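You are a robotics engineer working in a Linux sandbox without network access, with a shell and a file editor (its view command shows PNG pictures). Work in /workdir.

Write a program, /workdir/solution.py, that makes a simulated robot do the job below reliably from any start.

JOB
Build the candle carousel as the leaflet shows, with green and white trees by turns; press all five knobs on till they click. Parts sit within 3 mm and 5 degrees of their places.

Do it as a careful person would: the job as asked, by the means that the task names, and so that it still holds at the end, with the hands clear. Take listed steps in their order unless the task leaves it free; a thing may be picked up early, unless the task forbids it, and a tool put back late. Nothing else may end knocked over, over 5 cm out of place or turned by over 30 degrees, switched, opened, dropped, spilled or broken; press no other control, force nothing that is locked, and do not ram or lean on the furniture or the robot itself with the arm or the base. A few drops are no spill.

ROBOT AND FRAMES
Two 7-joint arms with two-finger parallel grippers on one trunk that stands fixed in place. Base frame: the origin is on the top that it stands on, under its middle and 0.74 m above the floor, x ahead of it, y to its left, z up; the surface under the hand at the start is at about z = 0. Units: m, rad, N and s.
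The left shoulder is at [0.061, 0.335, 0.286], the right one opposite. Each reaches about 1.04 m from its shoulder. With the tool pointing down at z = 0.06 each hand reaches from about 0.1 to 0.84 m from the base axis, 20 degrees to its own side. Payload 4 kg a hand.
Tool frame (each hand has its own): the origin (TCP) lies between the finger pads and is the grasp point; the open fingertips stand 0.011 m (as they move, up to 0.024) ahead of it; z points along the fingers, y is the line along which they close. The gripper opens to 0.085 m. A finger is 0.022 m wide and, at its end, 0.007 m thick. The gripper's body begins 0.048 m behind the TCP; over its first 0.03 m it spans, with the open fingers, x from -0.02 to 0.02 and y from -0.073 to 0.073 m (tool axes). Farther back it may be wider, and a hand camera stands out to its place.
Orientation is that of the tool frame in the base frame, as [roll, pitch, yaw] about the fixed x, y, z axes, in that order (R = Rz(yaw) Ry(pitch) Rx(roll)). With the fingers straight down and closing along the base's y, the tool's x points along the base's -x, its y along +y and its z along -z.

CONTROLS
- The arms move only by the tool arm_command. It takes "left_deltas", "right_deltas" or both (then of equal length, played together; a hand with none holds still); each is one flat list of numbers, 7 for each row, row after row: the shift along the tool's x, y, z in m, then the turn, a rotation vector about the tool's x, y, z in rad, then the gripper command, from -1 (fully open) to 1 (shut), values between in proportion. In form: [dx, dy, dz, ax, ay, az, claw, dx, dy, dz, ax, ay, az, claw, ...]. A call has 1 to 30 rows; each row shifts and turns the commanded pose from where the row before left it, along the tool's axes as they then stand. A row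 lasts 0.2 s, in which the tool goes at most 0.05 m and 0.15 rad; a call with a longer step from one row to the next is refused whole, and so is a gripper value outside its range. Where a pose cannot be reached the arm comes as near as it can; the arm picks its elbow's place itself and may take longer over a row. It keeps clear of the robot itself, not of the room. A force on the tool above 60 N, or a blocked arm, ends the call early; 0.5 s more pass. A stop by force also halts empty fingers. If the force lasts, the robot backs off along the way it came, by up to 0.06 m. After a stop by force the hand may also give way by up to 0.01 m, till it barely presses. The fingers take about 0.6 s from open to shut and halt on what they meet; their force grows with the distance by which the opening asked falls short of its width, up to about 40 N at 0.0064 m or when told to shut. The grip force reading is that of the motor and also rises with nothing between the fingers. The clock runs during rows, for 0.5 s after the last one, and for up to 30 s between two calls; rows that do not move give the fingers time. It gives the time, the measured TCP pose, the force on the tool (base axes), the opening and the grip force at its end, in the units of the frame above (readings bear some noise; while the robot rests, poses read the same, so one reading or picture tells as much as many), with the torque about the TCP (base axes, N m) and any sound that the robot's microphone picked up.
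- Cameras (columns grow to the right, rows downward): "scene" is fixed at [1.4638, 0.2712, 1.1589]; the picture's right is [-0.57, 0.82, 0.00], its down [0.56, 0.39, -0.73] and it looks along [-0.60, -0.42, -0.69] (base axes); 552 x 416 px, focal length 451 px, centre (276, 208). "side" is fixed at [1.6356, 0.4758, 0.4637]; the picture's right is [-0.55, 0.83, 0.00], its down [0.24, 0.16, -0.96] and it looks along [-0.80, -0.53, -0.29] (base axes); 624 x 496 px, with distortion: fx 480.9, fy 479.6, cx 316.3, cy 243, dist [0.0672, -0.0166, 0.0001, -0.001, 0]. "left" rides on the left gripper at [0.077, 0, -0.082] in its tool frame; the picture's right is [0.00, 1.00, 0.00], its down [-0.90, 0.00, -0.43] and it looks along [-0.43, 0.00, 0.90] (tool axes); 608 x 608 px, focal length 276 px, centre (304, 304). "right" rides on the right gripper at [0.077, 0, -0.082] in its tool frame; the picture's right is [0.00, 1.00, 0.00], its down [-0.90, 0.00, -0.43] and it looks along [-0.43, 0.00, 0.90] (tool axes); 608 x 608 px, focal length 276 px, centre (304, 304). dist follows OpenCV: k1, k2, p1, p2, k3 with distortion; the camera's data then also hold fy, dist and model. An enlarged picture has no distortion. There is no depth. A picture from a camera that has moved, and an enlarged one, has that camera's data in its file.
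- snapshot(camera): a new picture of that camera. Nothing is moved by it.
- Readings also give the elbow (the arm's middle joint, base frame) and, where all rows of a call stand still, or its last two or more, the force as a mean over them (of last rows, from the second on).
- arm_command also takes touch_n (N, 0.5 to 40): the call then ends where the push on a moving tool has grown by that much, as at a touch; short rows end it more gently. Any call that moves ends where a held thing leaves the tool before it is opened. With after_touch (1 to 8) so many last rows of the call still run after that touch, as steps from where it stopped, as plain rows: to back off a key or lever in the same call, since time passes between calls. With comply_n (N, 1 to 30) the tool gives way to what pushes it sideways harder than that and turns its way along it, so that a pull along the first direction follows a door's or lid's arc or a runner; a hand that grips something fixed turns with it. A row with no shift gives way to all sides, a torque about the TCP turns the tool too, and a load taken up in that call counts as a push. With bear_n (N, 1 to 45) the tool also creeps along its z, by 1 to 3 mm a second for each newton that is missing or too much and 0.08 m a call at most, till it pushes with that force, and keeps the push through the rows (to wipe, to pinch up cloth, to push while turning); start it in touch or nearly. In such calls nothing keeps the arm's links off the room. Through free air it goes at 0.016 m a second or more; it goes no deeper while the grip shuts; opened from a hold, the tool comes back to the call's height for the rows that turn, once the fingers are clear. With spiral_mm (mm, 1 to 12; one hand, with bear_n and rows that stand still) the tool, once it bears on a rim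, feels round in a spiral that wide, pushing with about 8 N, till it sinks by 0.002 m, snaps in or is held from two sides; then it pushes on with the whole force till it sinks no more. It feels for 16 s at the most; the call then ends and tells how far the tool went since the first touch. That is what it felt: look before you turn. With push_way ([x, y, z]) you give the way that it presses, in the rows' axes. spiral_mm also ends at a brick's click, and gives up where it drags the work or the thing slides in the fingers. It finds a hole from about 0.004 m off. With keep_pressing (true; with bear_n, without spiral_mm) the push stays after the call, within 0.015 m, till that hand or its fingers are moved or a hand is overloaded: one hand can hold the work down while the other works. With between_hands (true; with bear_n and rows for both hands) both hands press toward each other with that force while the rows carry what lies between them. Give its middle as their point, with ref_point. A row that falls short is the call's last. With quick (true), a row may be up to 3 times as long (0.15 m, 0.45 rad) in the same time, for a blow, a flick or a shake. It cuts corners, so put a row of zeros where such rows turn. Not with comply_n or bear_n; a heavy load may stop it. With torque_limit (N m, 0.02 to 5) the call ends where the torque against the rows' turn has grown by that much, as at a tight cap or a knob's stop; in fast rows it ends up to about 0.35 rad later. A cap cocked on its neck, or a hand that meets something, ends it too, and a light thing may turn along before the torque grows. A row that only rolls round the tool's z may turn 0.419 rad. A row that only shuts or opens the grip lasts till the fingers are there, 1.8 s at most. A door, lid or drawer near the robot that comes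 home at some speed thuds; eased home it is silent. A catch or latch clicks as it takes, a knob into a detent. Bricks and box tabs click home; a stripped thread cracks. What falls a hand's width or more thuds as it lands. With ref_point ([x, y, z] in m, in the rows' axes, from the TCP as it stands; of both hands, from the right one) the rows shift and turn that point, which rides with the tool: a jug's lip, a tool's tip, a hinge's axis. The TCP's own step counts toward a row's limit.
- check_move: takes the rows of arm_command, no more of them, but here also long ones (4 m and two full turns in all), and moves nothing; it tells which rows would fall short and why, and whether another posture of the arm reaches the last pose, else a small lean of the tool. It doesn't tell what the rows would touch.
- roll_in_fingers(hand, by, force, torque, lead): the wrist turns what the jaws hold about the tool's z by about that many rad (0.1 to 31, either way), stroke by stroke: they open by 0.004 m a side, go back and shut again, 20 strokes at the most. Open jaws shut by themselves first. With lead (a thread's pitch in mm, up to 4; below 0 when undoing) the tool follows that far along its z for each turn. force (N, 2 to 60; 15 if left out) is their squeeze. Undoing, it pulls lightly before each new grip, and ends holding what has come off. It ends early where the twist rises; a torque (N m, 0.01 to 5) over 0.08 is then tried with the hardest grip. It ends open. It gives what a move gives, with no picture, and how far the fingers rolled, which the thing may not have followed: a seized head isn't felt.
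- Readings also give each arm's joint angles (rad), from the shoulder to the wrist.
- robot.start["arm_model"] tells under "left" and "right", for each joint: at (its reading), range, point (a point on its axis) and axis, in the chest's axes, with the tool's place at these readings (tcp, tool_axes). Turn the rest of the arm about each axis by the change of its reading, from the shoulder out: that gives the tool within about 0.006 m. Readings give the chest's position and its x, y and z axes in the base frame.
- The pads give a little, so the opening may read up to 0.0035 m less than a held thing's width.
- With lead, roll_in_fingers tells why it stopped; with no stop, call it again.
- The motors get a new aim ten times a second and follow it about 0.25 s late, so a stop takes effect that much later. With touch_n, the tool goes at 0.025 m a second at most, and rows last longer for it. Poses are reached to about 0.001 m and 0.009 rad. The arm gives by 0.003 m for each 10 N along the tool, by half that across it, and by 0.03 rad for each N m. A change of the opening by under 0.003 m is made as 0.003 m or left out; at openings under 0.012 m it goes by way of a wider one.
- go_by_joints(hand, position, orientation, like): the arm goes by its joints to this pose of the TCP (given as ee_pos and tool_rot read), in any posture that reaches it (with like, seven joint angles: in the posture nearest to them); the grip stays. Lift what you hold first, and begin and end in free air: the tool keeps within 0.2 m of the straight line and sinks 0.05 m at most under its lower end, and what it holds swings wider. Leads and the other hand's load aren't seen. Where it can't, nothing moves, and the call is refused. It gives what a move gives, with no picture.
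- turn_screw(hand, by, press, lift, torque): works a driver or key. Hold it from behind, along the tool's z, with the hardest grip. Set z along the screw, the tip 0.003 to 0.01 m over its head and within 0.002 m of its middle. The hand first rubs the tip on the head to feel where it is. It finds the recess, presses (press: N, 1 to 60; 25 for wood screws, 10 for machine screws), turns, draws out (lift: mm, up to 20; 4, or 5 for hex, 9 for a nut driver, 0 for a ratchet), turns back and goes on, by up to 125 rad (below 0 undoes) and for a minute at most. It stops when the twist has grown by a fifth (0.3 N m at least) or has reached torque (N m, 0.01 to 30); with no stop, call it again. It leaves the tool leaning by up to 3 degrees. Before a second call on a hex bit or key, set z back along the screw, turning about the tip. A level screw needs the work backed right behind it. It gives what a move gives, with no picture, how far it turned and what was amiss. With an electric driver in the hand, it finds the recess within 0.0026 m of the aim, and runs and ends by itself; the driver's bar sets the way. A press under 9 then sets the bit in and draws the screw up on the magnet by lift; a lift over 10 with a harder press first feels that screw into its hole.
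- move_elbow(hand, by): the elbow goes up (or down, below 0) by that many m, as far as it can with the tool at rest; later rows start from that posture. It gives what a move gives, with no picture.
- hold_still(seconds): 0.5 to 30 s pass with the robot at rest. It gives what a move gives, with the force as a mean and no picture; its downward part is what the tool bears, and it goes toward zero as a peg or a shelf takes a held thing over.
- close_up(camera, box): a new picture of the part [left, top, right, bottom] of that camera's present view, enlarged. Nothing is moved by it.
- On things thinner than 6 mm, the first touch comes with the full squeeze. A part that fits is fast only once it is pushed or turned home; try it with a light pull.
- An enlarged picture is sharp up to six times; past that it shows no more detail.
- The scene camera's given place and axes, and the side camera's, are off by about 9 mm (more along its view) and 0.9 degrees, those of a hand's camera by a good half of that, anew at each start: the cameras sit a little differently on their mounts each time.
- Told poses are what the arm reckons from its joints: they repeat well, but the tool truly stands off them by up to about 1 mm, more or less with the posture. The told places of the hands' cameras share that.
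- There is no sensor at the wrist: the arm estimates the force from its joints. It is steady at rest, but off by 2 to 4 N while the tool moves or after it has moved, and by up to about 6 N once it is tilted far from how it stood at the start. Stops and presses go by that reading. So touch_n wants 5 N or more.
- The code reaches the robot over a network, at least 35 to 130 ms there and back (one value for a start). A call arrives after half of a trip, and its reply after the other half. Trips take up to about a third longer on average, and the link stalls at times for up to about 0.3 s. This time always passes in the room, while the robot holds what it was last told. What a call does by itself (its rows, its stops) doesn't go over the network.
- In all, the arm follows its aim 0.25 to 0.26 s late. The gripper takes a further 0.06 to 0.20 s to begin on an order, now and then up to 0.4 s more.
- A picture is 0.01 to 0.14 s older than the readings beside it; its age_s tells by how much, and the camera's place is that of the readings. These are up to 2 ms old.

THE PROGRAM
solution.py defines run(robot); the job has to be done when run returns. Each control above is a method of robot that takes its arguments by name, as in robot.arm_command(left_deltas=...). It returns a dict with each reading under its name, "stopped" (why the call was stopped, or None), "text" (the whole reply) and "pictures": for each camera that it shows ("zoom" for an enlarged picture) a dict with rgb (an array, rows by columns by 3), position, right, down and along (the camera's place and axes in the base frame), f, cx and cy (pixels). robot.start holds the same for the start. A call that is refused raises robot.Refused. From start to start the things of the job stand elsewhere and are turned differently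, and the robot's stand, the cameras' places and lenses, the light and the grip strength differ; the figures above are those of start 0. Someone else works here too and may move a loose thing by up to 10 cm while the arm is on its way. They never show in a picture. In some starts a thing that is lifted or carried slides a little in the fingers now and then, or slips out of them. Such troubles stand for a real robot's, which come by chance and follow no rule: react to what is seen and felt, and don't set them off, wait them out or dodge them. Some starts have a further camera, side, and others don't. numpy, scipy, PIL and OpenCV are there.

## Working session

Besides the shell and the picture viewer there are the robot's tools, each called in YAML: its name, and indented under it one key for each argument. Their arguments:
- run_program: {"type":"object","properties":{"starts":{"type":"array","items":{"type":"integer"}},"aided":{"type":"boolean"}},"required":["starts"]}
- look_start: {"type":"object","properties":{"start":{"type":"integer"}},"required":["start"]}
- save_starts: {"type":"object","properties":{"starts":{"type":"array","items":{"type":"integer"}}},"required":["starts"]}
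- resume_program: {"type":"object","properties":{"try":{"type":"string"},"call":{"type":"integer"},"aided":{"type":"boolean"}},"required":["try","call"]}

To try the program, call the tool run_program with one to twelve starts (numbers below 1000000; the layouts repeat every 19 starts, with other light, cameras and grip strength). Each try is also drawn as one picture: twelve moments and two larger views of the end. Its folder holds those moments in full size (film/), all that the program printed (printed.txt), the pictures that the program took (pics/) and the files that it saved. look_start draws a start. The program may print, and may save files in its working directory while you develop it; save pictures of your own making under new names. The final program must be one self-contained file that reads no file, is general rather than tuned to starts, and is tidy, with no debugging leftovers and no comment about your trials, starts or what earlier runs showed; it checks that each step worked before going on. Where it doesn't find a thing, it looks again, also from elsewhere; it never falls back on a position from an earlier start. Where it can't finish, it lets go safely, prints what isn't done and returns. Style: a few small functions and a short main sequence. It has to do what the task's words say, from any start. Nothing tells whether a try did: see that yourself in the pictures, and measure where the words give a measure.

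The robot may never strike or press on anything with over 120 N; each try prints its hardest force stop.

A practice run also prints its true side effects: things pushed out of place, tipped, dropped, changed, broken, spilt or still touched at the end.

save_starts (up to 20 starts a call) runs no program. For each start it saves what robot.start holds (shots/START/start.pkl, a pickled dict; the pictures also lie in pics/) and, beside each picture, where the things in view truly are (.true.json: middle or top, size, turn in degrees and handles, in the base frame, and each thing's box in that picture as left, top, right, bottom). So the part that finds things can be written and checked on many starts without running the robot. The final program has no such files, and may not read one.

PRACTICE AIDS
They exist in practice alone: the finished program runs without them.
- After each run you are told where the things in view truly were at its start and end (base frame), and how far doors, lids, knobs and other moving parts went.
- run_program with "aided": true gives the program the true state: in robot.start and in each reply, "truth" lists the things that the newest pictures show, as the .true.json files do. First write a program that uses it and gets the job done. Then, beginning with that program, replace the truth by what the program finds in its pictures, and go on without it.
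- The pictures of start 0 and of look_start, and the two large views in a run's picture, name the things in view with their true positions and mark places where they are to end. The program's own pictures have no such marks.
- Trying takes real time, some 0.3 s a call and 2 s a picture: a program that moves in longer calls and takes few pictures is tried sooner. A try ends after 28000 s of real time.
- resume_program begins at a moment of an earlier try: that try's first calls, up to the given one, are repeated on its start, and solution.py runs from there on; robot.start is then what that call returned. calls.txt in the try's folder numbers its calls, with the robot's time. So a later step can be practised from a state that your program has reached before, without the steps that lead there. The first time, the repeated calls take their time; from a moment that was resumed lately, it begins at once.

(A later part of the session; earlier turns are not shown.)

```bash
cd /workdir; cat src/f_bench.py
```

```text
# ---------------------------------------------------------------- the workplace

KIT = {TURNTABLE: 1, ROOF: 1, FAN: 1, TOP_KNOB: 1, CANDLE: 4, GREEN_TREE: 2, WHITE_TREE: 2, PILLAR: 4, KNOB: 4}
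HOMES = {LARGE_TRAY: list(KIT)[:4], SMALL_TRAY: list(KIT)[4:]}
WOOD = np.array([190, 145, 90])  # each camera's colours are balanced so that the base looks like this
DECKS = np.array([0, 6, 15, 25.5, 30.3, 32, 119.5])  # table, trays, base, turntable, candles, roof


def alike(part, others):
    """Whether one of the others has this part's shape and lies as it does."""
    return any(other.shape is part.shape and norm(other.middle - part.middle) < 6
               and other.pose[:3, 2] @ part.pose[:3, 2] > 0.95 for other in others)


class Bench:
    """Both arms and what is known of the things on the table."""

    def __init__(self, robot):
        self.left, self.right = self.arms = Arm(robot, "left"), Arm(robot, "right")
        self.parts = []

    def prepare(self):
        """Brings the arms into their working posture and calibrates their cameras."""
        for arm in self.arms:
            arm.rise()
        for arm in self.arms:
            arm.unfold()
        for _ in range(3):
            self.find(BASE)
            if all(self.calibrate(arm, self.one(BASE)) for arm in (self.right, self.left)):
                return
        raise Trouble("the cameras do not see the base well enough")

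    def nearest(self, point):
        return min(self.arms, key=lambda arm: norm(arm.shoulder - point))

    def all(self, shape):
        return [part for part in self.parts if part.shape is shape]

    def one(self, shape):
        return self.all(shape)[0]

    def loose(self, shape):
        return [part for part in self.all(shape) if not part.host]

    def missing(self, shape):
        return KIT[shape] - len(self.all(shape))

    def relief(self, *without):
        return Relief(part for part in self.parts if part not in without and part.host not in self.arms)

    def view(self, arm, point=None, radius=None):
        picture = arm.picture(point, radius)
        return View(picture, arm.pose @ arm.mount, arm.gains, self.parts + [Part(arm.hand.shape, arm.pose)])

    def travel(self, arm, tool):
        """Takes the hand and its load over everything to a pose, with the other hand out of the way."""
        for other in self.arms:
            if other is not arm and norm(other.pose[:3, 3] - other.rest[:3, 3]) > 30:
                self.fly(other, other.rest)
        self.fly(arm, tool)

    def fly(self, arm, tool):
        relief = self.relief()
        body = np.vstack([put(part.local, part.shape.cloud(8)) for part in (arm.hand, arm.load) if part])
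        tool = raised(tool, max(relief.lifts(put(tool, body), 4)[0] + 8, 0))
        gap = max(12, arm.load.shape.grip[3] - arm.load.shape.grip[1] + 6) if arm.load else 12  # a load may slide
        for attempt in range(3):
            if attempt == 2 and arm.rise():
                arm.unfold()
            if arm.follow(plan_route(arm.shoulder, relief, body, gap, arm.pose, tool)) and arm.move(tool):
                return
            if "limit" in (arm.reply["stopped"] or ""):
                break
        raise Trouble(f"the {arm.name} hand cannot get where it should")

    def spots(self, centre, reach):
        """Places about the centre where something could rest."""
        spots = grid(*[np.arange(-reach, reach, 2)] * 2, [0]) + centre * (1, 1, 0)
        relief = self.relief(*self.all(HOLDER))
        spots[:, 2], around_it = (relief.widened(margin).take(relief.cells(spots)) for margin in (2, 4))
        return spots[(abs(spots[:, 2:] - DECKS).min(1) < 0.4) & (around_it < spots[:, 2] + 1)]

    def look_from(self, arm, viewpoint, *zoom):
        """A view from high up, with the fingers out of the way."""
        self.travel(arm, viewpoint)
        arm.grip(85)
        return self.view(arm, *zoom)

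    def overviews(self):
        """Yields views of the whole table."""
        for x, y, height in ((490, 260, 560), (490, -200, 560), (560, -300, 440), (560, 380, 440), (660, 80, 440)):
            arm = self.left if y > 0 else self.right
            yield self.look_from(arm, arm.viewpoint(np.array([x, y, 0]), height, -1.4 * arm.side, 0.35))

    def find(self, *shapes):
        """Finds large things on the table; known ones keep the like turn nearest to their old one."""
        best = {shape: (GOOD_MATCH, None) for shape in shapes}
        for count, view in enumerate(self.overviews()):
            view.screens = view.screens[-1:]
            spots = grid(*[range(-300, 300, 6)] * 2, [0]) + view.eye * (1, 1, 0)
            for shape in shapes:
                best[shape] = max(best[shape], search(view, shape, spots, 6), key=lambda pair: pair[0])
            if count and all(part for _, part in best.values()):
                break
        for shape, (_, part) in best.items():
            if not part:
                raise Trouble(f"the {shape.name} is not to be seen")
            self.parts += [] if self.all(shape) else [part]
            known = self.one(shape)
            turn = untwist(inv(known.pose) @ part.pose)[5]
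            known.pose = part.pose @ spun(wrapped(turn, shape.period) - turn)

    def survey(self):
        """Finds afresh the leaflet, the trays, the base and all loose parts."""
        known = [part for shape in KIT for part in self.loose(shape)]
        self.find(LEAFLET, *HOMES)
        self.parts = [part for part in self.parts if part not in known]
        base, trays = self.find_base(), [self.one(shape) for shape in HOMES]
        for tray in trays:
            view = self.look_down(tray.middle, 0)
            locate(view, tray, 12, looseness(tray))
            self.spot(view, tray.middle, 140, HOMES[tray.shape], known)
        for part in known:
            point = part.middle
            if self.missing(part.shape) and not alike(part, self.parts):
                self.spot(self.look_down(point, 0), point, 130, [part.shape], known)
                if self.missing(part.shape) and self.examine(part) and not alike(part, self.parts):
                    self.parts.append(part)
        for turn, aside in ((0.7, 0), (-0.7, 0), (0, (0, -150, 0)), (0, (0, 150, 0)), (0, (-130, 0, 0))):
            for point in (place.middle + aside for place in (base, *trays)):
                if any(map(self.missing, KIT)):
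                    self.spot(self.look_down(point, turn), point, 200, KIT, known)

    def find_base(self):
        base = self.one(BASE)
        view = self.look_down(base.middle, 0)
        if refit(view, base) < GOOD_MATCH:
            turn = base.pose[:3, :3]
            self.find(BASE)
            base.pose = pose(base.pose[:3, 3], turn)
            view = self.look_down(base.middle, 0)
            refit(view, base)
        find_turn(view, base, QUARTER / 2)
        refit(view, base)
        return base

    def look_down(self, point, turn):
        arm, point = self.nearest(point), point * (1, 1, 0) + 12 * UP
        return self.look_from(arm, arm.viewpoint(point, 400, turn, 0.2, -0.09), point, 200)

    def look_round(self, first, point, radius):
        """Yields close views of a point from those sides that this hand reaches, then the other."""
        for arm, turn in itertools.product(sorted(self.arms, key=lambda arm: arm is not first), (0, 1.2, -1.2)):
            viewpoint = arm.viewpoint(point, 230, turn, 0, 0.5)
            if strain(arm.shoulder, viewpoint) > 4:
                viewpoint = arm.viewpoint(point, 270, turn, 0.3, 0.15)
            if strain(arm.shoulder, viewpoint) < 4:
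                yield self.look_from(arm, viewpoint, point, radius)

    def examine(self, part):
        """Finds from close by how a part lies; tells whether it is there at all."""
        views = self.look_round(self.nearest(part.middle), part.middle, max(3 * part.shape.size, 60))
        views = list(itertools.islice(views, 3))
        return bool(views) and find_pose(views, part) > SURE_MATCH

    def spot(self, view, centre, reach, shapes, known):
        """Adds the missing parts of these shapes that the view shows about the centre."""
        for shape in shapes:
            while self.missing(shape):
                spots = self.spots(centre, reach)
                for other in self.all(shape):
                    spots = spots[norm((spots - other.middle)[:, :2], axis=1) > 14]
                match, part = search(view, shape, spots, 2)
                plain = match > GOOD_MATCH and (alike(part, [other for other in known if not other.touched])
                                                if known else part.pose[2, 2] > 0.99)
                if not (plain or match > GOOD_MATCH / 2 and self.examine(part)) or alike(part, self.parts):
                    break
                self.parts.append(part)
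                view.screens.append(part)

    def calibrate(self, arm, base):
        """Finds how the hand's camera really sits, and its colour cast, from views of the base.

        Tells whether the views agree."""
        sights, colours = [], []
        for aside, distance, turn, tilt in ((0, 300, 0, 0), (0, 300, 1.3, 0), (90, 420, 0.6, 0.45),
                                            (0, 310, 0, 0.6), (-90, 420, -0.6, 0.45), (0, 300, -1.3, 0)):
            point = base.middle + polar(aside, arm.bearing(base.middle) + turn + QUARTER)
            self.travel(arm, arm.viewpoint(point, distance, turn, tilt, 0.3 - 0.7 * tilt))
            view = self.view(arm, base.middle, 125)
            view.screens.remove(base)
            seen = max((Part(BASE, pose(view.camera[:3, 2] * depth) @ base.pose) for depth in range(-20, 21, 10)),
                       key=lambda trial: locate(view, trial, 24, (5, 5, 5, 0.01, 0.01, 0.03)))
            match, firmness = fit([view], seen, (20, 20, 20, 0.1, 0.1, 0.1), seen.pose)
            if match > GOOD_MATCH:
                spread = inv(firmness) + np.diag(np.square([0.3, 0.3, 0.3, 0.0015, 0.0015, 0.0015]))
                sights.append((view.camera, seen.pose, np.linalg.cholesky(inv(spread)).T))
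                colours.extend(view.read(view.rgb, view.pixels(put(seen.pose, BASE.core))))
        if len(sights) < 4:
            return False
        guess = spun(untwist(base.pose)[5], base.pose[:3, 3] * (1, 1, 0))

        def misfit(x):
            truly = guess @ spun(x[8], (*x[6:8], 0))
            errors = [weight @ untwist(inv(seen) @ camera @ inv(twist(x[:6])) @ inv(camera) @ truly)
                      for camera, seen, weight in sights]
            return np.concatenate(errors + [x[:6] / (6, 6, 12, 0.012, 0.012, 0.012)])

        x = least_squares(misfit, np.zeros(9), loss="soft_l1", f_scale=2).x
        if abs(misfit(x)).max() > 5:
            return False
        arm.mount, base.pose = arm.mount @ twist(x[:6]), guess @ spun(x[8], (*x[6:8], 0))
        arm.gains = WOOD / 255 / np.median(colours, 0)
        return True
```

```bash
cd /workdir; cat src/g_work.py
```

```text
# ---------------------------------------------------------------- handling

HOVER = 22  # a held part waits this far above its seat while the camera looks at both
TIGHT = {KNOB: 4.5, TOP_KNOB: 4.5, FAN: 25}  # these may stay so far above their seats until they are pressed
NUDGES = 0, 0, 2, -2, 4, -4  # along the line of sight, where a picture tells least
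PUSHES = 18, 28, 40, 40
TRIES = 6


def clearance(bench, tool, *carried):
    """How far the tool must rise from this pose for these things on it to be above all that is near."""
    points = put(tool, np.vstack([put(part.local, part.shape.cloud(4)) for part in carried]))
    return max(bench.relief().lifts(points, 4)[0], 0)


def choose(bench, parts, goal):
    """The arm, part and grasp that bring one of the parts to the goal pose most easily, or None."""
    bound, best = 20.0, None
    for part in sorted(parts, key=lambda part: norm(part.middle - goal[:3, 3])):
        relief = bench.relief(part)
        for arm in sorted(bench.arms, key=lambda arm: norm(arm.shoulder - part.middle)):
            cost, grasp = plan_transfer(arm.shoulder, relief, part, goal, bound)
            if grasp is not None:
                bound, best = cost - 1.5, (arm, part, grasp)
    return best


def centred(local):
    """A part's pose in the tool frame once the pads have pushed its axis into the plane between them."""
    axis = local[:3, 2]
    lean = Rotation.from_rotvec(np.cross(axis, unit(axis * (1, 0, 1)))).as_matrix()
    return pose(local[:3, 3] * (1, 0, 1), lean @ local[:3, :3])


def reach_around(bench, arm, part, grasp):
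    """Looks at the part from above, goes down around it and grips it."""
    width, hold, expected = part.shape.grip[0], inv(part.pose) @ grasp, part.middle
    height = clearance(bench, grasp, Part(hand(width + PLAY), np.eye(4))) + 15
    part.touched = True
    arm.grip(width + PLAY)
    bench.travel(arm, raised(grasp, height))
    view = bench.view(arm, part.middle, part.shape.size + 25)
    if locate(view, part, 10, looseness(part)) < GOOD_MATCH:
        raise Trouble(f"the {part.shape.name} is not where it was")
    grasp = part.pose @ hold
    if norm(part.middle - expected) > 3 and bench.relief(part).lifts(put(grasp, arm.hand.shape.cloud(4)), 1) > 0:
        raise Trouble(f"there is no room for the fingers beside the {part.shape.name}")
    arm.move(raised(grasp, height), raised(grasp, height - 8), pause=1)
    if arm.lower(grasp, 5):
        arm.grip(0)
        if abs(arm.opening - width) < 2.5:
            return
    back_off(bench, arm, part)
    raise Trouble(f"the fingers did not get hold of the {part.shape.name}")


def back_off(bench, arm, part):
    """Opens the fingers around the part and lifts the hand clear."""
    arm.grip(part.shape.grip[0] + PLAY)
    arm.move(raised(arm.pose, clearance(bench, arm.pose, arm.hand) + 15))


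def take(bench, arm, part, grasp):
    reach_around(bench, arm, part, grasp)
    arm.load, arm.origin = part, part.pose
    if part.shape is PILLAR and part.pose[2, 2] > 0.99 and len(bench.all(HOLDER)) < 4:
        bench.parts.append(Part(HOLDER, part.pose, bench.one(SMALL_TRAY)))
    part.attach(arm, arm.pose @ centred(inv(arm.pose) @ part.pose))


def set_down(bench, arm, place):
    """Puts the held part down loose, in this pose or one like it."""
    cost, landing = plan_landing(arm.shoulder, bench.relief(), arm.load, place)
    tool = (landing if cost < np.inf else place) @ inv(arm.load.local)
    bench.travel(arm, raised(tool, clearance(bench, tool, arm.hand, arm.load) + 15))
    if arm.lower(raised(tool, 12), 5):
        arm.lower(raised(tool, -0.5), 1.5)
    back_off(bench, arm, arm.unload())


def free_places(bench, part):
    """Yields poses for putting the part down on a tray with room about it: standing, leaning, then lying."""
    shape, relief = part.shape, bench.relief(part)
    spots = np.vstack([bench.spots(bench.one(tray).middle, 110) for tray in HOMES])[::29]
    spots = spots[spots[:, 2] > 5]
    spots = spots[np.argsort(norm(spots - part.middle, axis=1))]
    tilts = shape.lies if shape is PILLAR else (0, 20, *shape.lies[-1:])
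    for tilt, share, turn in itertools.product(tilts, (0.1, 0.6), (-1.2, 1.2, 0)):
        rest = spun(turn) @ resting_poses(shape, tilt, 5)[0]
        free = spots[relief.lifts(put(pose(spots) @ rest, shape.cloud(8)), 25)[0] < 1]
        if len(free):
            yield pose(free[int(share * len(free))]) @ rest


def stage(bench, parts, goal):
    """Moves one of the parts to a pose from which it can be brought to the goal; gives the plan for that."""
    for part in parts:
        for place in free_places(bench, part):
            plan = choose(bench, [part], place)
            if plan and choose(bench, [Part(part.shape, place)], goal):
                take(bench, *plan)
                set_down(bench, plan[0], place)
                return bench.examine(part) and choose(bench, [part], goal)
    return None


def sight(bench, arm, goal):
    """Measures the held part and the goal's host in one picture; gives the line of sight."""
    part = arm.load
    for radius in max(part.shape.size + 20, 65), 170:
        view = bench.view(arm, (part.pose[:3, 3] + goal.pose[:3, 3]) / 2, radius)
        if min(fit_held(view, part, arm.pose), refit(view, goal.host)) > GOOD_MATCH:
            return part.middle - view.eye
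    raise Trouble(f"the {part.shape.name} and its place are not both to be seen")


def hover(bench, arm, goal):
    """Carries the held part over the goal and sights both; gives the height of entry and the line of sight."""
    part = arm.load
    for _ in range(4):
        cost, goal.pose = plan_landing(arm.shoulder, bench.relief(), part, goal.pose)
        if cost == np.inf:
            raise Trouble(f"the {part.shape.name} is held the wrong way")
        tool = goal.pose @ inv(part.local)
        entry = max(clearance(bench, tool, part), 8)
        bench.travel(arm, raised(tool, entry + HOVER))
        ray = sight(bench, arm, goal)
        if norm(untwist(inv(tool) @ goal.pose @ inv(part.local))[3:]) < 0.08:
            return entry, ray
    raise Trouble(f"the {part.shape.name} or its place keeps turning")


def insert(bench, arm, goal):
    """Lowers the held part into the goal until it sits."""
    part = arm.load
    for nudge in NUDGES:
        entry, ray = hover(bench, arm, goal)
        tool = pose(nudge * unit(ray * (1, 1, 0))) @ goal.pose @ inv(part.local)
        arm.move(raised(tool, entry + HOVER), raised(tool, entry + 6), pause=1)
        arm.move(raised(tool, entry + 3), pause=1)
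        arm.heard = ""
        arm.lower(raised(tool, -0.7), 1.5)
        for force in PUSHES:
            if part.shape is FAN and not seated(part, goal):
                arm.bear(tool, force)
        if "snap" in arm.heard or seated(part, goal):
            return
        arm.move(raised(tool, entry + HOVER))
    raise Trouble(f"the {part.shape.name} does not go into its place")


def seated(part, goal):
    return -4 < part.pose[2, 3] - goal.pose[2, 3] < TIGHT.get(part.shape, 2.5)


def press(bench, arm, part, goal):
    """Bears down with the fingertips, harder and harder, until a knob clicks or the fan is down."""
    opening, aside = (11, 0) if part.shape is FAN else (0, 3.5)
    top = put(goal.pose, 2 * part.shape.middle)[0]
    tool = tool_pose([*top, arm.bearing(top), 0, 0]) @ pose((0, aside, -fingertip(opening)))
    above = raised(tool, part.pose[2, 3] - goal.pose[2, 3] + 16)
    for force in PUSHES:
        if "snap" in arm.heard:
            return True
        bench.travel(arm, above)
        arm.grip(opening)
        arm.bear(tool, force)
        down = part.shape is FAN and arm.pose[2, 3] < tool[2, 3] + 2
        arm.move(above)
        if down:
            return True
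    return "snap" in arm.heard


def confirm(bench, arm, part, goal):
    """Checks in a picture that the part sits at the goal, and looks from other sides if it seems not to."""
    radius = max(part.shape.size + 25, 65)
    for view in itertools.chain([bench.view(arm, goal.middle, radius)], bench.look_round(arm, goal.middle, radius)):
        part.pose = goal.pose
        if refit(view, part) > GOOD_MATCH and norm(part.middle - goal.middle) < 3:
            return
    part.attach(None, part.pose)
    raise Trouble(f"the {part.shape.name} does not sit in its place")


def find_tip(bench, arm, shape, roof, place):
    """Measures a tip that stands out of the roof, before a held part hides it; gives its pose on the roof."""
    tip = Part(shape, roof.pose @ pose(place), roof)
    for view in bench.look_round(arm, tip.middle, 100):
        if refit(view, tip) > GOOD_MATCH:
            return tip.local
    raise Trouble(f"the {shape.name} is not to be seen")


def fetch(bench, goal):
    """Brings a part to the goal, first of all one that lies in the way; gives the arm and the part."""
    loose, centre = bench.loose(goal.shape), bench.one(BASE).middle
    for part in loose:
        if norm((part.middle - goal.middle)[:2]) < 3 and part.pose[2, 2] > 0.99 and seated(part, goal):
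            return bench.nearest(part.middle), part
    if not loose:
        raise Trouble(f"no {goal.shape.name} is to be seen")
    parts = [part for part in loose if norm((part.middle - centre)[:2]) < 110] or loose
    plan = choose(bench, parts, goal.pose) or stage(bench, parts, goal.pose)
    if not plan:
        raise Trouble(f"no {goal.shape.name} lies so that it can be put in place")
    arm, part, _ = plan
    take(bench, *plan)
    insert(bench, arm, goal)
    back_off(bench, arm, arm.unload())
    return arm, part


def install(bench, shape, host, seat):
    """Puts a part of this shape into its seat on the host and makes sure that it is home."""
    goal = Part(shape, host.pose @ seat, host)
    arm, part = fetch(bench, goal)
    fast = shape not in TIGHT or press(bench, arm, part, goal)
    part.attach(host, part.pose)
    confirm(bench, arm, part, goal)
    if not fast:
        print(f"not done: one {shape.name} is in its place but could not be pressed home")
    return part


def let_go(bench):
    for arm in bench.arms:
        if arm.load:
            set_down(bench, arm, arm.origin)


def persist(bench, step, *details):
    """Does a step. Whenever it goes amiss, lets go, looks at everything anew and does it again."""
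    for attempt in range(TRIES):
        try:
            if attempt:
                let_go(bench)
                bench.survey()
            return step(bench, *details)
        except Trouble as trouble:
            print(trouble)
    raise Trouble(f"a step went amiss {TRIES} times")


def swing(bench, turntable, aim):
    """Turns the turntable by its shaft until it stands at this angle to the base."""
    arm = bench.left
    for _ in range(3):
        angle = wrapped(aim - untwist(turntable.local)[5])
        if abs(angle) < 0.05:
            return
        bearing = arm.bearing(turntable.middle)
        grasp = tool_pose([*put(turntable.pose, 124 * UP)[0], bearing - angle / 2, 0, 0])
        reach_around(bench, arm, turntable, grasp)
        shaft = pose(arm.pose[:3, 3])
        arm.move(*(shaft @ spun(angle * share) @ inv(shaft) @ arm.pose for share in (0.5, 1)))
        turntable.pose = turntable.pose @ spun(angle)
        back_off(bench, arm, turntable)
        refit(bench.view(arm, turntable.middle, 100), turntable, 0.6)


def plant_trees(bench, turntable):
    """Fills the two pegs that the right hand reaches best, turns the turntable round and fills the others."""
    start = round(untwist(turntable.local)[5] / QUARTER) * QUARTER
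    pegs = sorted(PEGS, key=lambda peg: norm(put(turntable.pose, peg)[0] - bench.right.shoulder))
    for pair in pegs[:2], pegs[2:]:
        for peg in pair:
            persist(bench, install, GREEN_TREE if abs(peg[0]) > 1 else WHITE_TREE, turntable, pose(peg))
        persist(bench, swing, turntable, start + np.pi)


def build(bench):
    """The leaflet's steps, in their order."""
    persist(bench, Bench.survey)
    base = bench.one(BASE)
    turntable = persist(bench, install, TURNTABLE, base, pose(19 * UP))
    plant_trees(bench, turntable)
    for socket in SOCKETS:
        persist(bench, install, PILLAR, base, pose(socket + 2.5 * UP))
    for place in RINGS:
        persist(bench, install, CANDLE, base, pose(place))
    roof = persist(bench, install, ROOF, base, pose(113.5 * UP))
    for hole in around(63, QUARTER / 2, 6):
        persist(bench, install, KNOB, roof, persist(bench, find_tip, bench.right, PILLAR_TIP, roof, hole))
    fan = persist(bench, install, FAN, roof, persist(bench, find_tip, bench.left, SPINDLE, roof, 27.9 * UP))
    persist(bench, install, TOP_KNOB, fan, pose(24.6 * UP))


def withdraw(bench):
    """Puts down what is held and takes both hands away."""
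    for step in (lambda: let_go(bench), *(functools.partial(bench.fly, arm, arm.rest) for arm in bench.arms)):
        try:
            step()
        except (Trouble, bench.left.robot.Refused) as trouble:
            print(trouble)


def run(robot):
    bench = Bench(robot)
    try:
        bench.prepare()
        build(bench)
    except (Trouble, robot.Refused) as trouble:
        print(f"stopped, as {trouble}")
    withdraw(bench)
    for shape in KIT:
        left = bench.missing(shape) + len(bench.loose(shape))
        if left:
            print(f"not done: {left} x {shape.name}")
```

```bash
cd /workdir; cat dev/debug.py; cat ev lg rs.sh; cat dev/sub.py; cat dev/s13.py; cat dev/x3.py
```

```text
# ======== development hooks (not part of the final file)
import pickle as _pk, time as _tm, traceback as _tb, sys as _sys
_log = open('log.txt', 'w'); _n = [0]; _t0 = _tm.time(); _last = {}
def note(*a): print(*a, file=_log, flush=True)
def _d(T): return '%s tilt %.1f dir %.0f yaw %.1f' % (T[:3, 3].round(1).tolist(), np.degrees(np.arccos(np.clip(T[2, 2], -1, 1))), np.degrees(np.arctan2(T[1, 2], T[0, 2])), np.degrees(np.arctan2(T[1, 0], T[0, 0])))
def _s(T): x = state_of(T); return '%s %s' % (x[:3].round(1).tolist(), np.degrees(x[3:]).round(1).tolist())
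_view = Bench.view
def _v(self, arm, *a, **k):
    keep = {}; pic0 = arm.picture
    def pic(*a, **k): keep['p'] = pic0(*a, **k); return keep['p']
    arm.picture = pic
    try: v = _view(self, arm, *a, **k)
    finally: del arm.picture
    _n[0] += 1; v.tag = 'v%03d' % _n[0]; p = keep['p']
    cv2.imwrite(v.tag + '.jpg', p['rgb'][:, :, ::-1], [cv2.IMWRITE_JPEG_QUALITY, 97, cv2.IMWRITE_JPEG_SAMPLING_FACTOR, cv2.IMWRITE_JPEG_SAMPLING_FACTOR_444])
    v.info = dict(pic={k: x for k, x in p.items() if k != 'rgb'}, camera=v.camera, gains=arm.gains, tool=arm.pose, opening=arm.opening, arm=arm.name, parts=[(q.shape.name, q.pose, q.host in self.arms) for q in self.parts], fits=[], truth=_last.get('truth'))
    _pk.dump(v.info, open(v.tag + '.pkl', 'wb')); note(v.tag, arm.name, 'by', _sys._getframe(1).f_code.co_name, 'zoom %.1f' % (p['f'] / 275.8), 'real %.0f' % (_tm.time() - _t0), 'MB', __import__('resource').getrusage(0).ru_maxrss // 1024)
    return v
Bench.view = _v
def _truth(part):
    best = None
    for t in _last.get('truth') or []:
        if part.shape.name.split()[-1] in t['name'] and 'centre' in t:
            e = part.middle - np.array(t['centre']) * 1e3
            if best is None or norm(e) < norm(best[0]): best = e, t
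    return '' if best is None else 'TRUE err %s tilt %s yaw %s' % (best[0].round(1).tolist(), best[1]['tilt'], best[1]['yaw'])
def _rec(view, part, before, m, what):
    view.info['fits'].append((part.shape.name, before, part.pose, m)); _pk.dump(view.info, open(view.tag + '.pkl', 'wb'))
    note('   ', what, view.tag, part.shape.name, 'm %.2f' % m + (' tint %.2f' % view.tint(part)[0] if part.shape.core is not None else ''), _d(part.pose), 'moved', (part.pose[:3, 3] - before[:3, 3]).round(1).tolist(), _truth(part))
_locate = locate
def locate(view, part, *a, **k):
    before = part.pose.copy(); m = _locate(view, part, *a, **k)
    if _sys._getframe(1).f_code.co_name not in ('<lambda>', 'refit', 'fit_slid'): _rec(view, part, before, m, 'locate')
    return m
_fh = fit_held
def fit_held(view, part, tool):
    before = part.pose.copy(); m = _fh(view, part, tool); _rec(view, part, before, m, 'held'); return m
_search = search
def search(view, shape, *a, **k):
    t = _tm.time(); m, part = _search(view, shape, *a, **k)
    if part: _rec(view, part, part.pose, m, 'search %.1fs' % (_tm.time() - t))
    else: note('    search', shape.name, 'nothing')
    return m, part
_choose = choose
def choose(bench, parts, goal):
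    t = _tm.time(); r = _choose(bench, parts, goal); note('CHOOSE', parts and parts[0].shape.name, 'goal', _d(goal), r and (r[0].name, _d(r[1].pose), 'grasp', _s(r[2])), '%.1fs' % (_tm.time() - t)); return r
_refit = refit
def refit(view, part, *a):
    before = part.local.copy(); m = _refit(view, part, *a); _rec(view, part, part.pose @ inv(part.local) @ before, m, 'refit'); return m
_find_turn = find_turn
def find_turn(view, part, span):
    before = part.pose; _find_turn(view, part, span); note('    turn', view.tag, '%.1f' % np.degrees(untwist(inv(before) @ part.pose)[5]), _d(part.pose), _truth(part))
_print = print
def print(*a, **k):
    if 'file' not in k: _print('PRINT', *a, file=_log, flush=True)
    _print(*a, **k)
_SH = {s.name: s for s in list(globals().values()) if isinstance(s, Shape)}
_STATE = None; _calls = [0]; _done = [0]
_install = install
def install(bench, shape, host, seat, *a, **k):
    if _STATE:
        for p in bench.all(shape):
            if p.host and norm(p.pose[:3, 3] - (host.pose @ seat)[:3, 3]) < 8: return p
    part = _install(bench, shape, host, seat, *a, **k)
    H = lambda p: p.host if p.host is None or p.host in bench.parts else p.host.host
    st = dict(parts=[(p.shape.name, (inv(H(p).pose) @ p.pose if p.host else p.local).tolist(), bench.parts.index(H(p)) if p.host else None) for p in bench.parts], arms=[(a.mount.tolist(), a.gains.tolist(), a.claw) for a in bench.arms], lens={a.name: {k: a.lens[k] for k in ('f', 'cx', 'cy')} for a in bench.arms}, shoulders=[a.shoulder.tolist() for a in bench.arms])
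    open('state_%d.txt' % _calls[0], 'w').write(repr(st).replace('np.float64', 'float')); note('DONE', shape.name, 'call', _calls[0], _truth(part))
    return part
_prepare = Bench.prepare
def _p(self):
    if not _STATE: return _prepare(self)
    self.parts = [Part(_SH[n], np.array(T)) for n, T, h in _STATE['parts']]
    for p, (n, T, h) in zip(self.parts, _STATE['parts']): p.host = None if h is None else self.parts[h]
    for a, (m, g, c), sh in zip(self.arms, _STATE['arms'], _STATE['shoulders']): a.mount, a.gains, a.claw, a.shoulder = np.array(m), np.array(g), c, np.array(sh); a.hand.shape = hand(round(a.opening))
Bench.prepare = _p
_read = Arm.read
def _r(self, reply):
    if reply.get('truth'): _last['truth'] = reply['truth']
    return _read(self, reply)
Arm.read = _r
_send = Arm.send
def _sd(self, moves, **o):
    aim = self.pose
    for m in moves: aim = aim @ twist(m)
    try: ok = _send(self, moves, **o)
    except Trouble: note('  SLIP at', _s(self.pose), self.reply['stopped']); raise
    r = self.reply
    std = ('stopped', 'text', 't', 'pictures', 'truth', 'chest position', 'chest axes')
    extra = {k: v for k, v in r.items() if k not in std and not k.startswith(('left', 'right', 'stop'))}
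    note(' ', self.name[0], 't%.0f' % r['t'], len(moves), o or '', _s(self.pose), 'err', (self.pose[:3, 3] - aim[:3, 3]).round(1).tolist(), 'F', r[self.name + '_force'], 'w %.1f' % self.opening, 'q', np.round(r[self.name + '_joint angles'], 1).tolist(), 'ez %.0f' % self.elbow[2], (r['stopped'] or '').replace('the force on the tool changed by as much as was asked', 'touch').replace('the commanded pose', 'cmd')[:150], extra or '', 'by', _sys._getframe(3 if _sys._getframe(1).f_code.co_name == '<genexpr>' else 2).f_code.co_name)
    return ok
Arm.send = _sd
_ls = least_squares
def least_squares(*a, **k):
    r = _ls(*a, **k); note('RESID n %d max %.1f rms %.2f' % (len(r.fun), abs(r.fun).max(), r.fun.std())); return r
_cal = Bench.calibrate
def _c(self, arm, base):
    m = arm.mount; ok = _cal(self, arm, base); note('CAL', arm.name, (untwist(inv(m) @ arm.mount) * [1, 1, 1, 1e3, 1e3, 1e3]).round(1).tolist(), _d(base.pose), _truth(base), 'gains', arm.gains.round(2), ok); return ok
_fp = find_pose
def find_pose(views, part):
    t = _tm.time(); before = part.pose; m = _fp(views, part)
    for v in views: _rec(v, part, before, m, 'POSE %.0fs' % (_tm.time() - t))
    return m
Bench.calibrate = _c
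_run = run
def run(robot):
    if _STATE:
        robot.start.setdefault('pictures', {}); robot.start.setdefault('chest position', [0, 0, 0]); robot.start.setdefault('arm_model', {k: dict(point=[[0, 0, 0]] * 2) for k in ('left', 'right')})
        for k, l in _STATE['lens'].items(): robot.start['pictures'][k] = dict(l, rgb=np.zeros((608, 608, 3)), position=[0, 0, 0], right=[1, 0, 0], down=[0, 1, 0], along=[0, 0, 1])
        robot.start.update({k: v for k, v in robot.hold_still(seconds=0.5).items() if k != 'pictures'})
    for name in ('snapshot', 'close_up', 'arm_command', 'go_by_joints', 'hold_still', 'move_elbow'):
        def wrap(f):
            def g(**k):
                r = f(**k); _calls[0] += 1
                if 'by' in k: note('  ELBOW', r[k['hand'] + '_elbow'], _s(pose(np.multiply(r[k['hand'] + '_ee_pos'], 1000), Rotation.from_euler('xyz', r[k['hand'] + '_tool_rot']).as_matrix())), r.get('stopped'), r['text'][:100].replace('\n', ' '))
                if r.get('truth'): _last['truth'] = r['truth']
                return r
            return g
        try: setattr(robot, name, wrap(getattr(robot, name)))
        except Exception as e: note('nowrap', e)
    try: _run(robot)
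    except Exception: note(_tb.format_exc()); print(_tb.format_exc()[-300:])
    note('real', _tm.time() - _t0)
#!/bin/bash
# ev RUN START : events
L=/workdir/runs/$1_start$2/log.txt
echo "== $2: snaps $(grep -c "'snap" $L) leant $(grep -c leant $L) elbow $(grep -c ELBOW $L) minez $(grep -o 'ez [0-9]*' $L | cut -c4- | sort -n | head -1) $(tail -1 $L | cut -d. -f1)"
grep -E "PRINT|Trace|Error|FORCED|POSE|heard" $L | grep -v "'snap'" | sed -E "s/.*\{'heard': (.*)\}.*/heard \1/; s/ moved \[[^]]*\]//; s/ tint [0-9.]*//; s/ yaw [-0-9.]*//g; s/\.0\b//g; s/, / /g; s/  */ /g" | awk '/POSE/{k=$0; sub(/v[0-9]+/,"",k); if(k==p) next; p=k} {print}' | cut -c1-${3:-150}
#!/bin/bash
# lg RUN START FROM_PATTERN [N]
sed -n "/$3/,\$p" /workdir/runs/$1_start$2/log.txt | sed 's/moved \[0.0, 0.0, 0.0\]//; s/ q \[[^]]*\]//; s/-0\.0\b/0/g; s/\.0\b//g; s/, / /g; s/  */ /g' | head -${4:-1000} | cut -c1-${5:-260}
#!/bin/bash
# rs.sh RUNDIR CALL [extra]
cd /workdir; (echo -n "_STATE = "; cat runs/$1/state_$2.txt; echo; echo "_calls[0] = $2"; [ -n "$3" ] && cat $3) > dev/extra.py; ./mk.sh dev/extra.py
def sub(f,a,b,n=1):
    f='/workdir/'+(f if '/' in f else __import__('glob').glob('/workdir/src/'+f+'_*.py')[0][9:])
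    s=open(f).read(); assert a in s,(f,a); open(f,'w').write(s.replace(a,b) if n==0 else s.replace(a,b,n))
def between(f,a,z,b):
    f='/workdir/'+(f if '/' in f else __import__('glob').glob('/workdir/src/'+f+'_*.py')[0][9:])
    s=open(f).read(); i=s.index(a); j=s.index(z,i) if z else len(s); open(f,'w').write(s[:i]+b+s[j:])
from s3 import *
run='025_start36'
calls=sorted(int(f.split('_')[-1][:-4]) for f in glob.glob('/workdir/runs/%s/state_*'%run))
b=mkbench(run,calls[18]);part=b.loose(TOP_KNOB)[0];goal=b.one(FAN).pose@pose(24.6*UP);R=b.relief(part)
there=Relief([Part(TOP_KNOB,goal)]);sh=b.left.shoulder
ok=[(c,g) for c,g in grasps(TOP_KNOB) if awkwardness(sh,R,there,goal@SPINS@g,TOP_KNOB).min()<np.inf and abs(state_of(g)[5])>1.1 or 0]
for tilt,dz in ((111,0),(111.7,0),(111.7,-.4),(113,0),(113,-.5),(110,0)):
  for d in (-70,):
    part.pose=pose([604.5,391.4,6+dz])@spun(np.radians(d))@resting_poses(TOP_KNOB,tilt,5)[0];here=Relief([part]);out=[]
    for c,g in ok:
        a=awkwardness(sh,R,here,part.pose@SPINS@g,TOP_KNOB).min()
        if a<np.inf: s=state_of(g);out.append('[%d %.0f %.0f c%.1f a%.1f l%.1f]'%(round(np.degrees(np.arctan2(g[0,2],-g[2,2]))),g[0,3],g[2,3],c,a,awkwardness(sh,R,there,goal@SPINS@g,TOP_KNOB).min()))
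    print(tilt,dz,part.pose[2,3].round(1),*out)
# forced drops (development only)
import random as _rnd
_CHANCE = {'turntable': .5, 'green tree': .25, 'white tree': .25, 'pillar': .25, 'candle': .25, 'roof': .5, 'knob': .25, 'fan': .5, 'top knob': .5}
_armed = [False]; _seen = set()
_inst2 = install
def install(bench, shape, host, seat):
    key = shape.name, len([p for p in bench.all(shape) if p.host])
    if key not in _seen: _seen.add(key); _armed[0] = _rnd.random() < _CHANCE[shape.name]
    return _inst2(bench, shape, host, seat)
_send2 = Arm.send
def _sd2(self, moves, **o):
    if _armed[0] and self.load and len(moves) > 9 and not o:
        _armed[0] = False; k = _rnd.randint(1, int(len(moves) * .8))
        _send2(self, moves[:k]); part, self.load = self.load, None
        note('FORCED DROP', part.shape.name, _d(part.pose), 'call', _calls[0])
        self.grip(part.shape.grip[0] + 6); self.send([np.zeros(6)] * 2); self.load = part; self.claw = 1.0
        return _send2(self, [np.zeros(6)])
    return _send2(self, moves, **o)
Arm.send = _sd2
TRIES = 4
```

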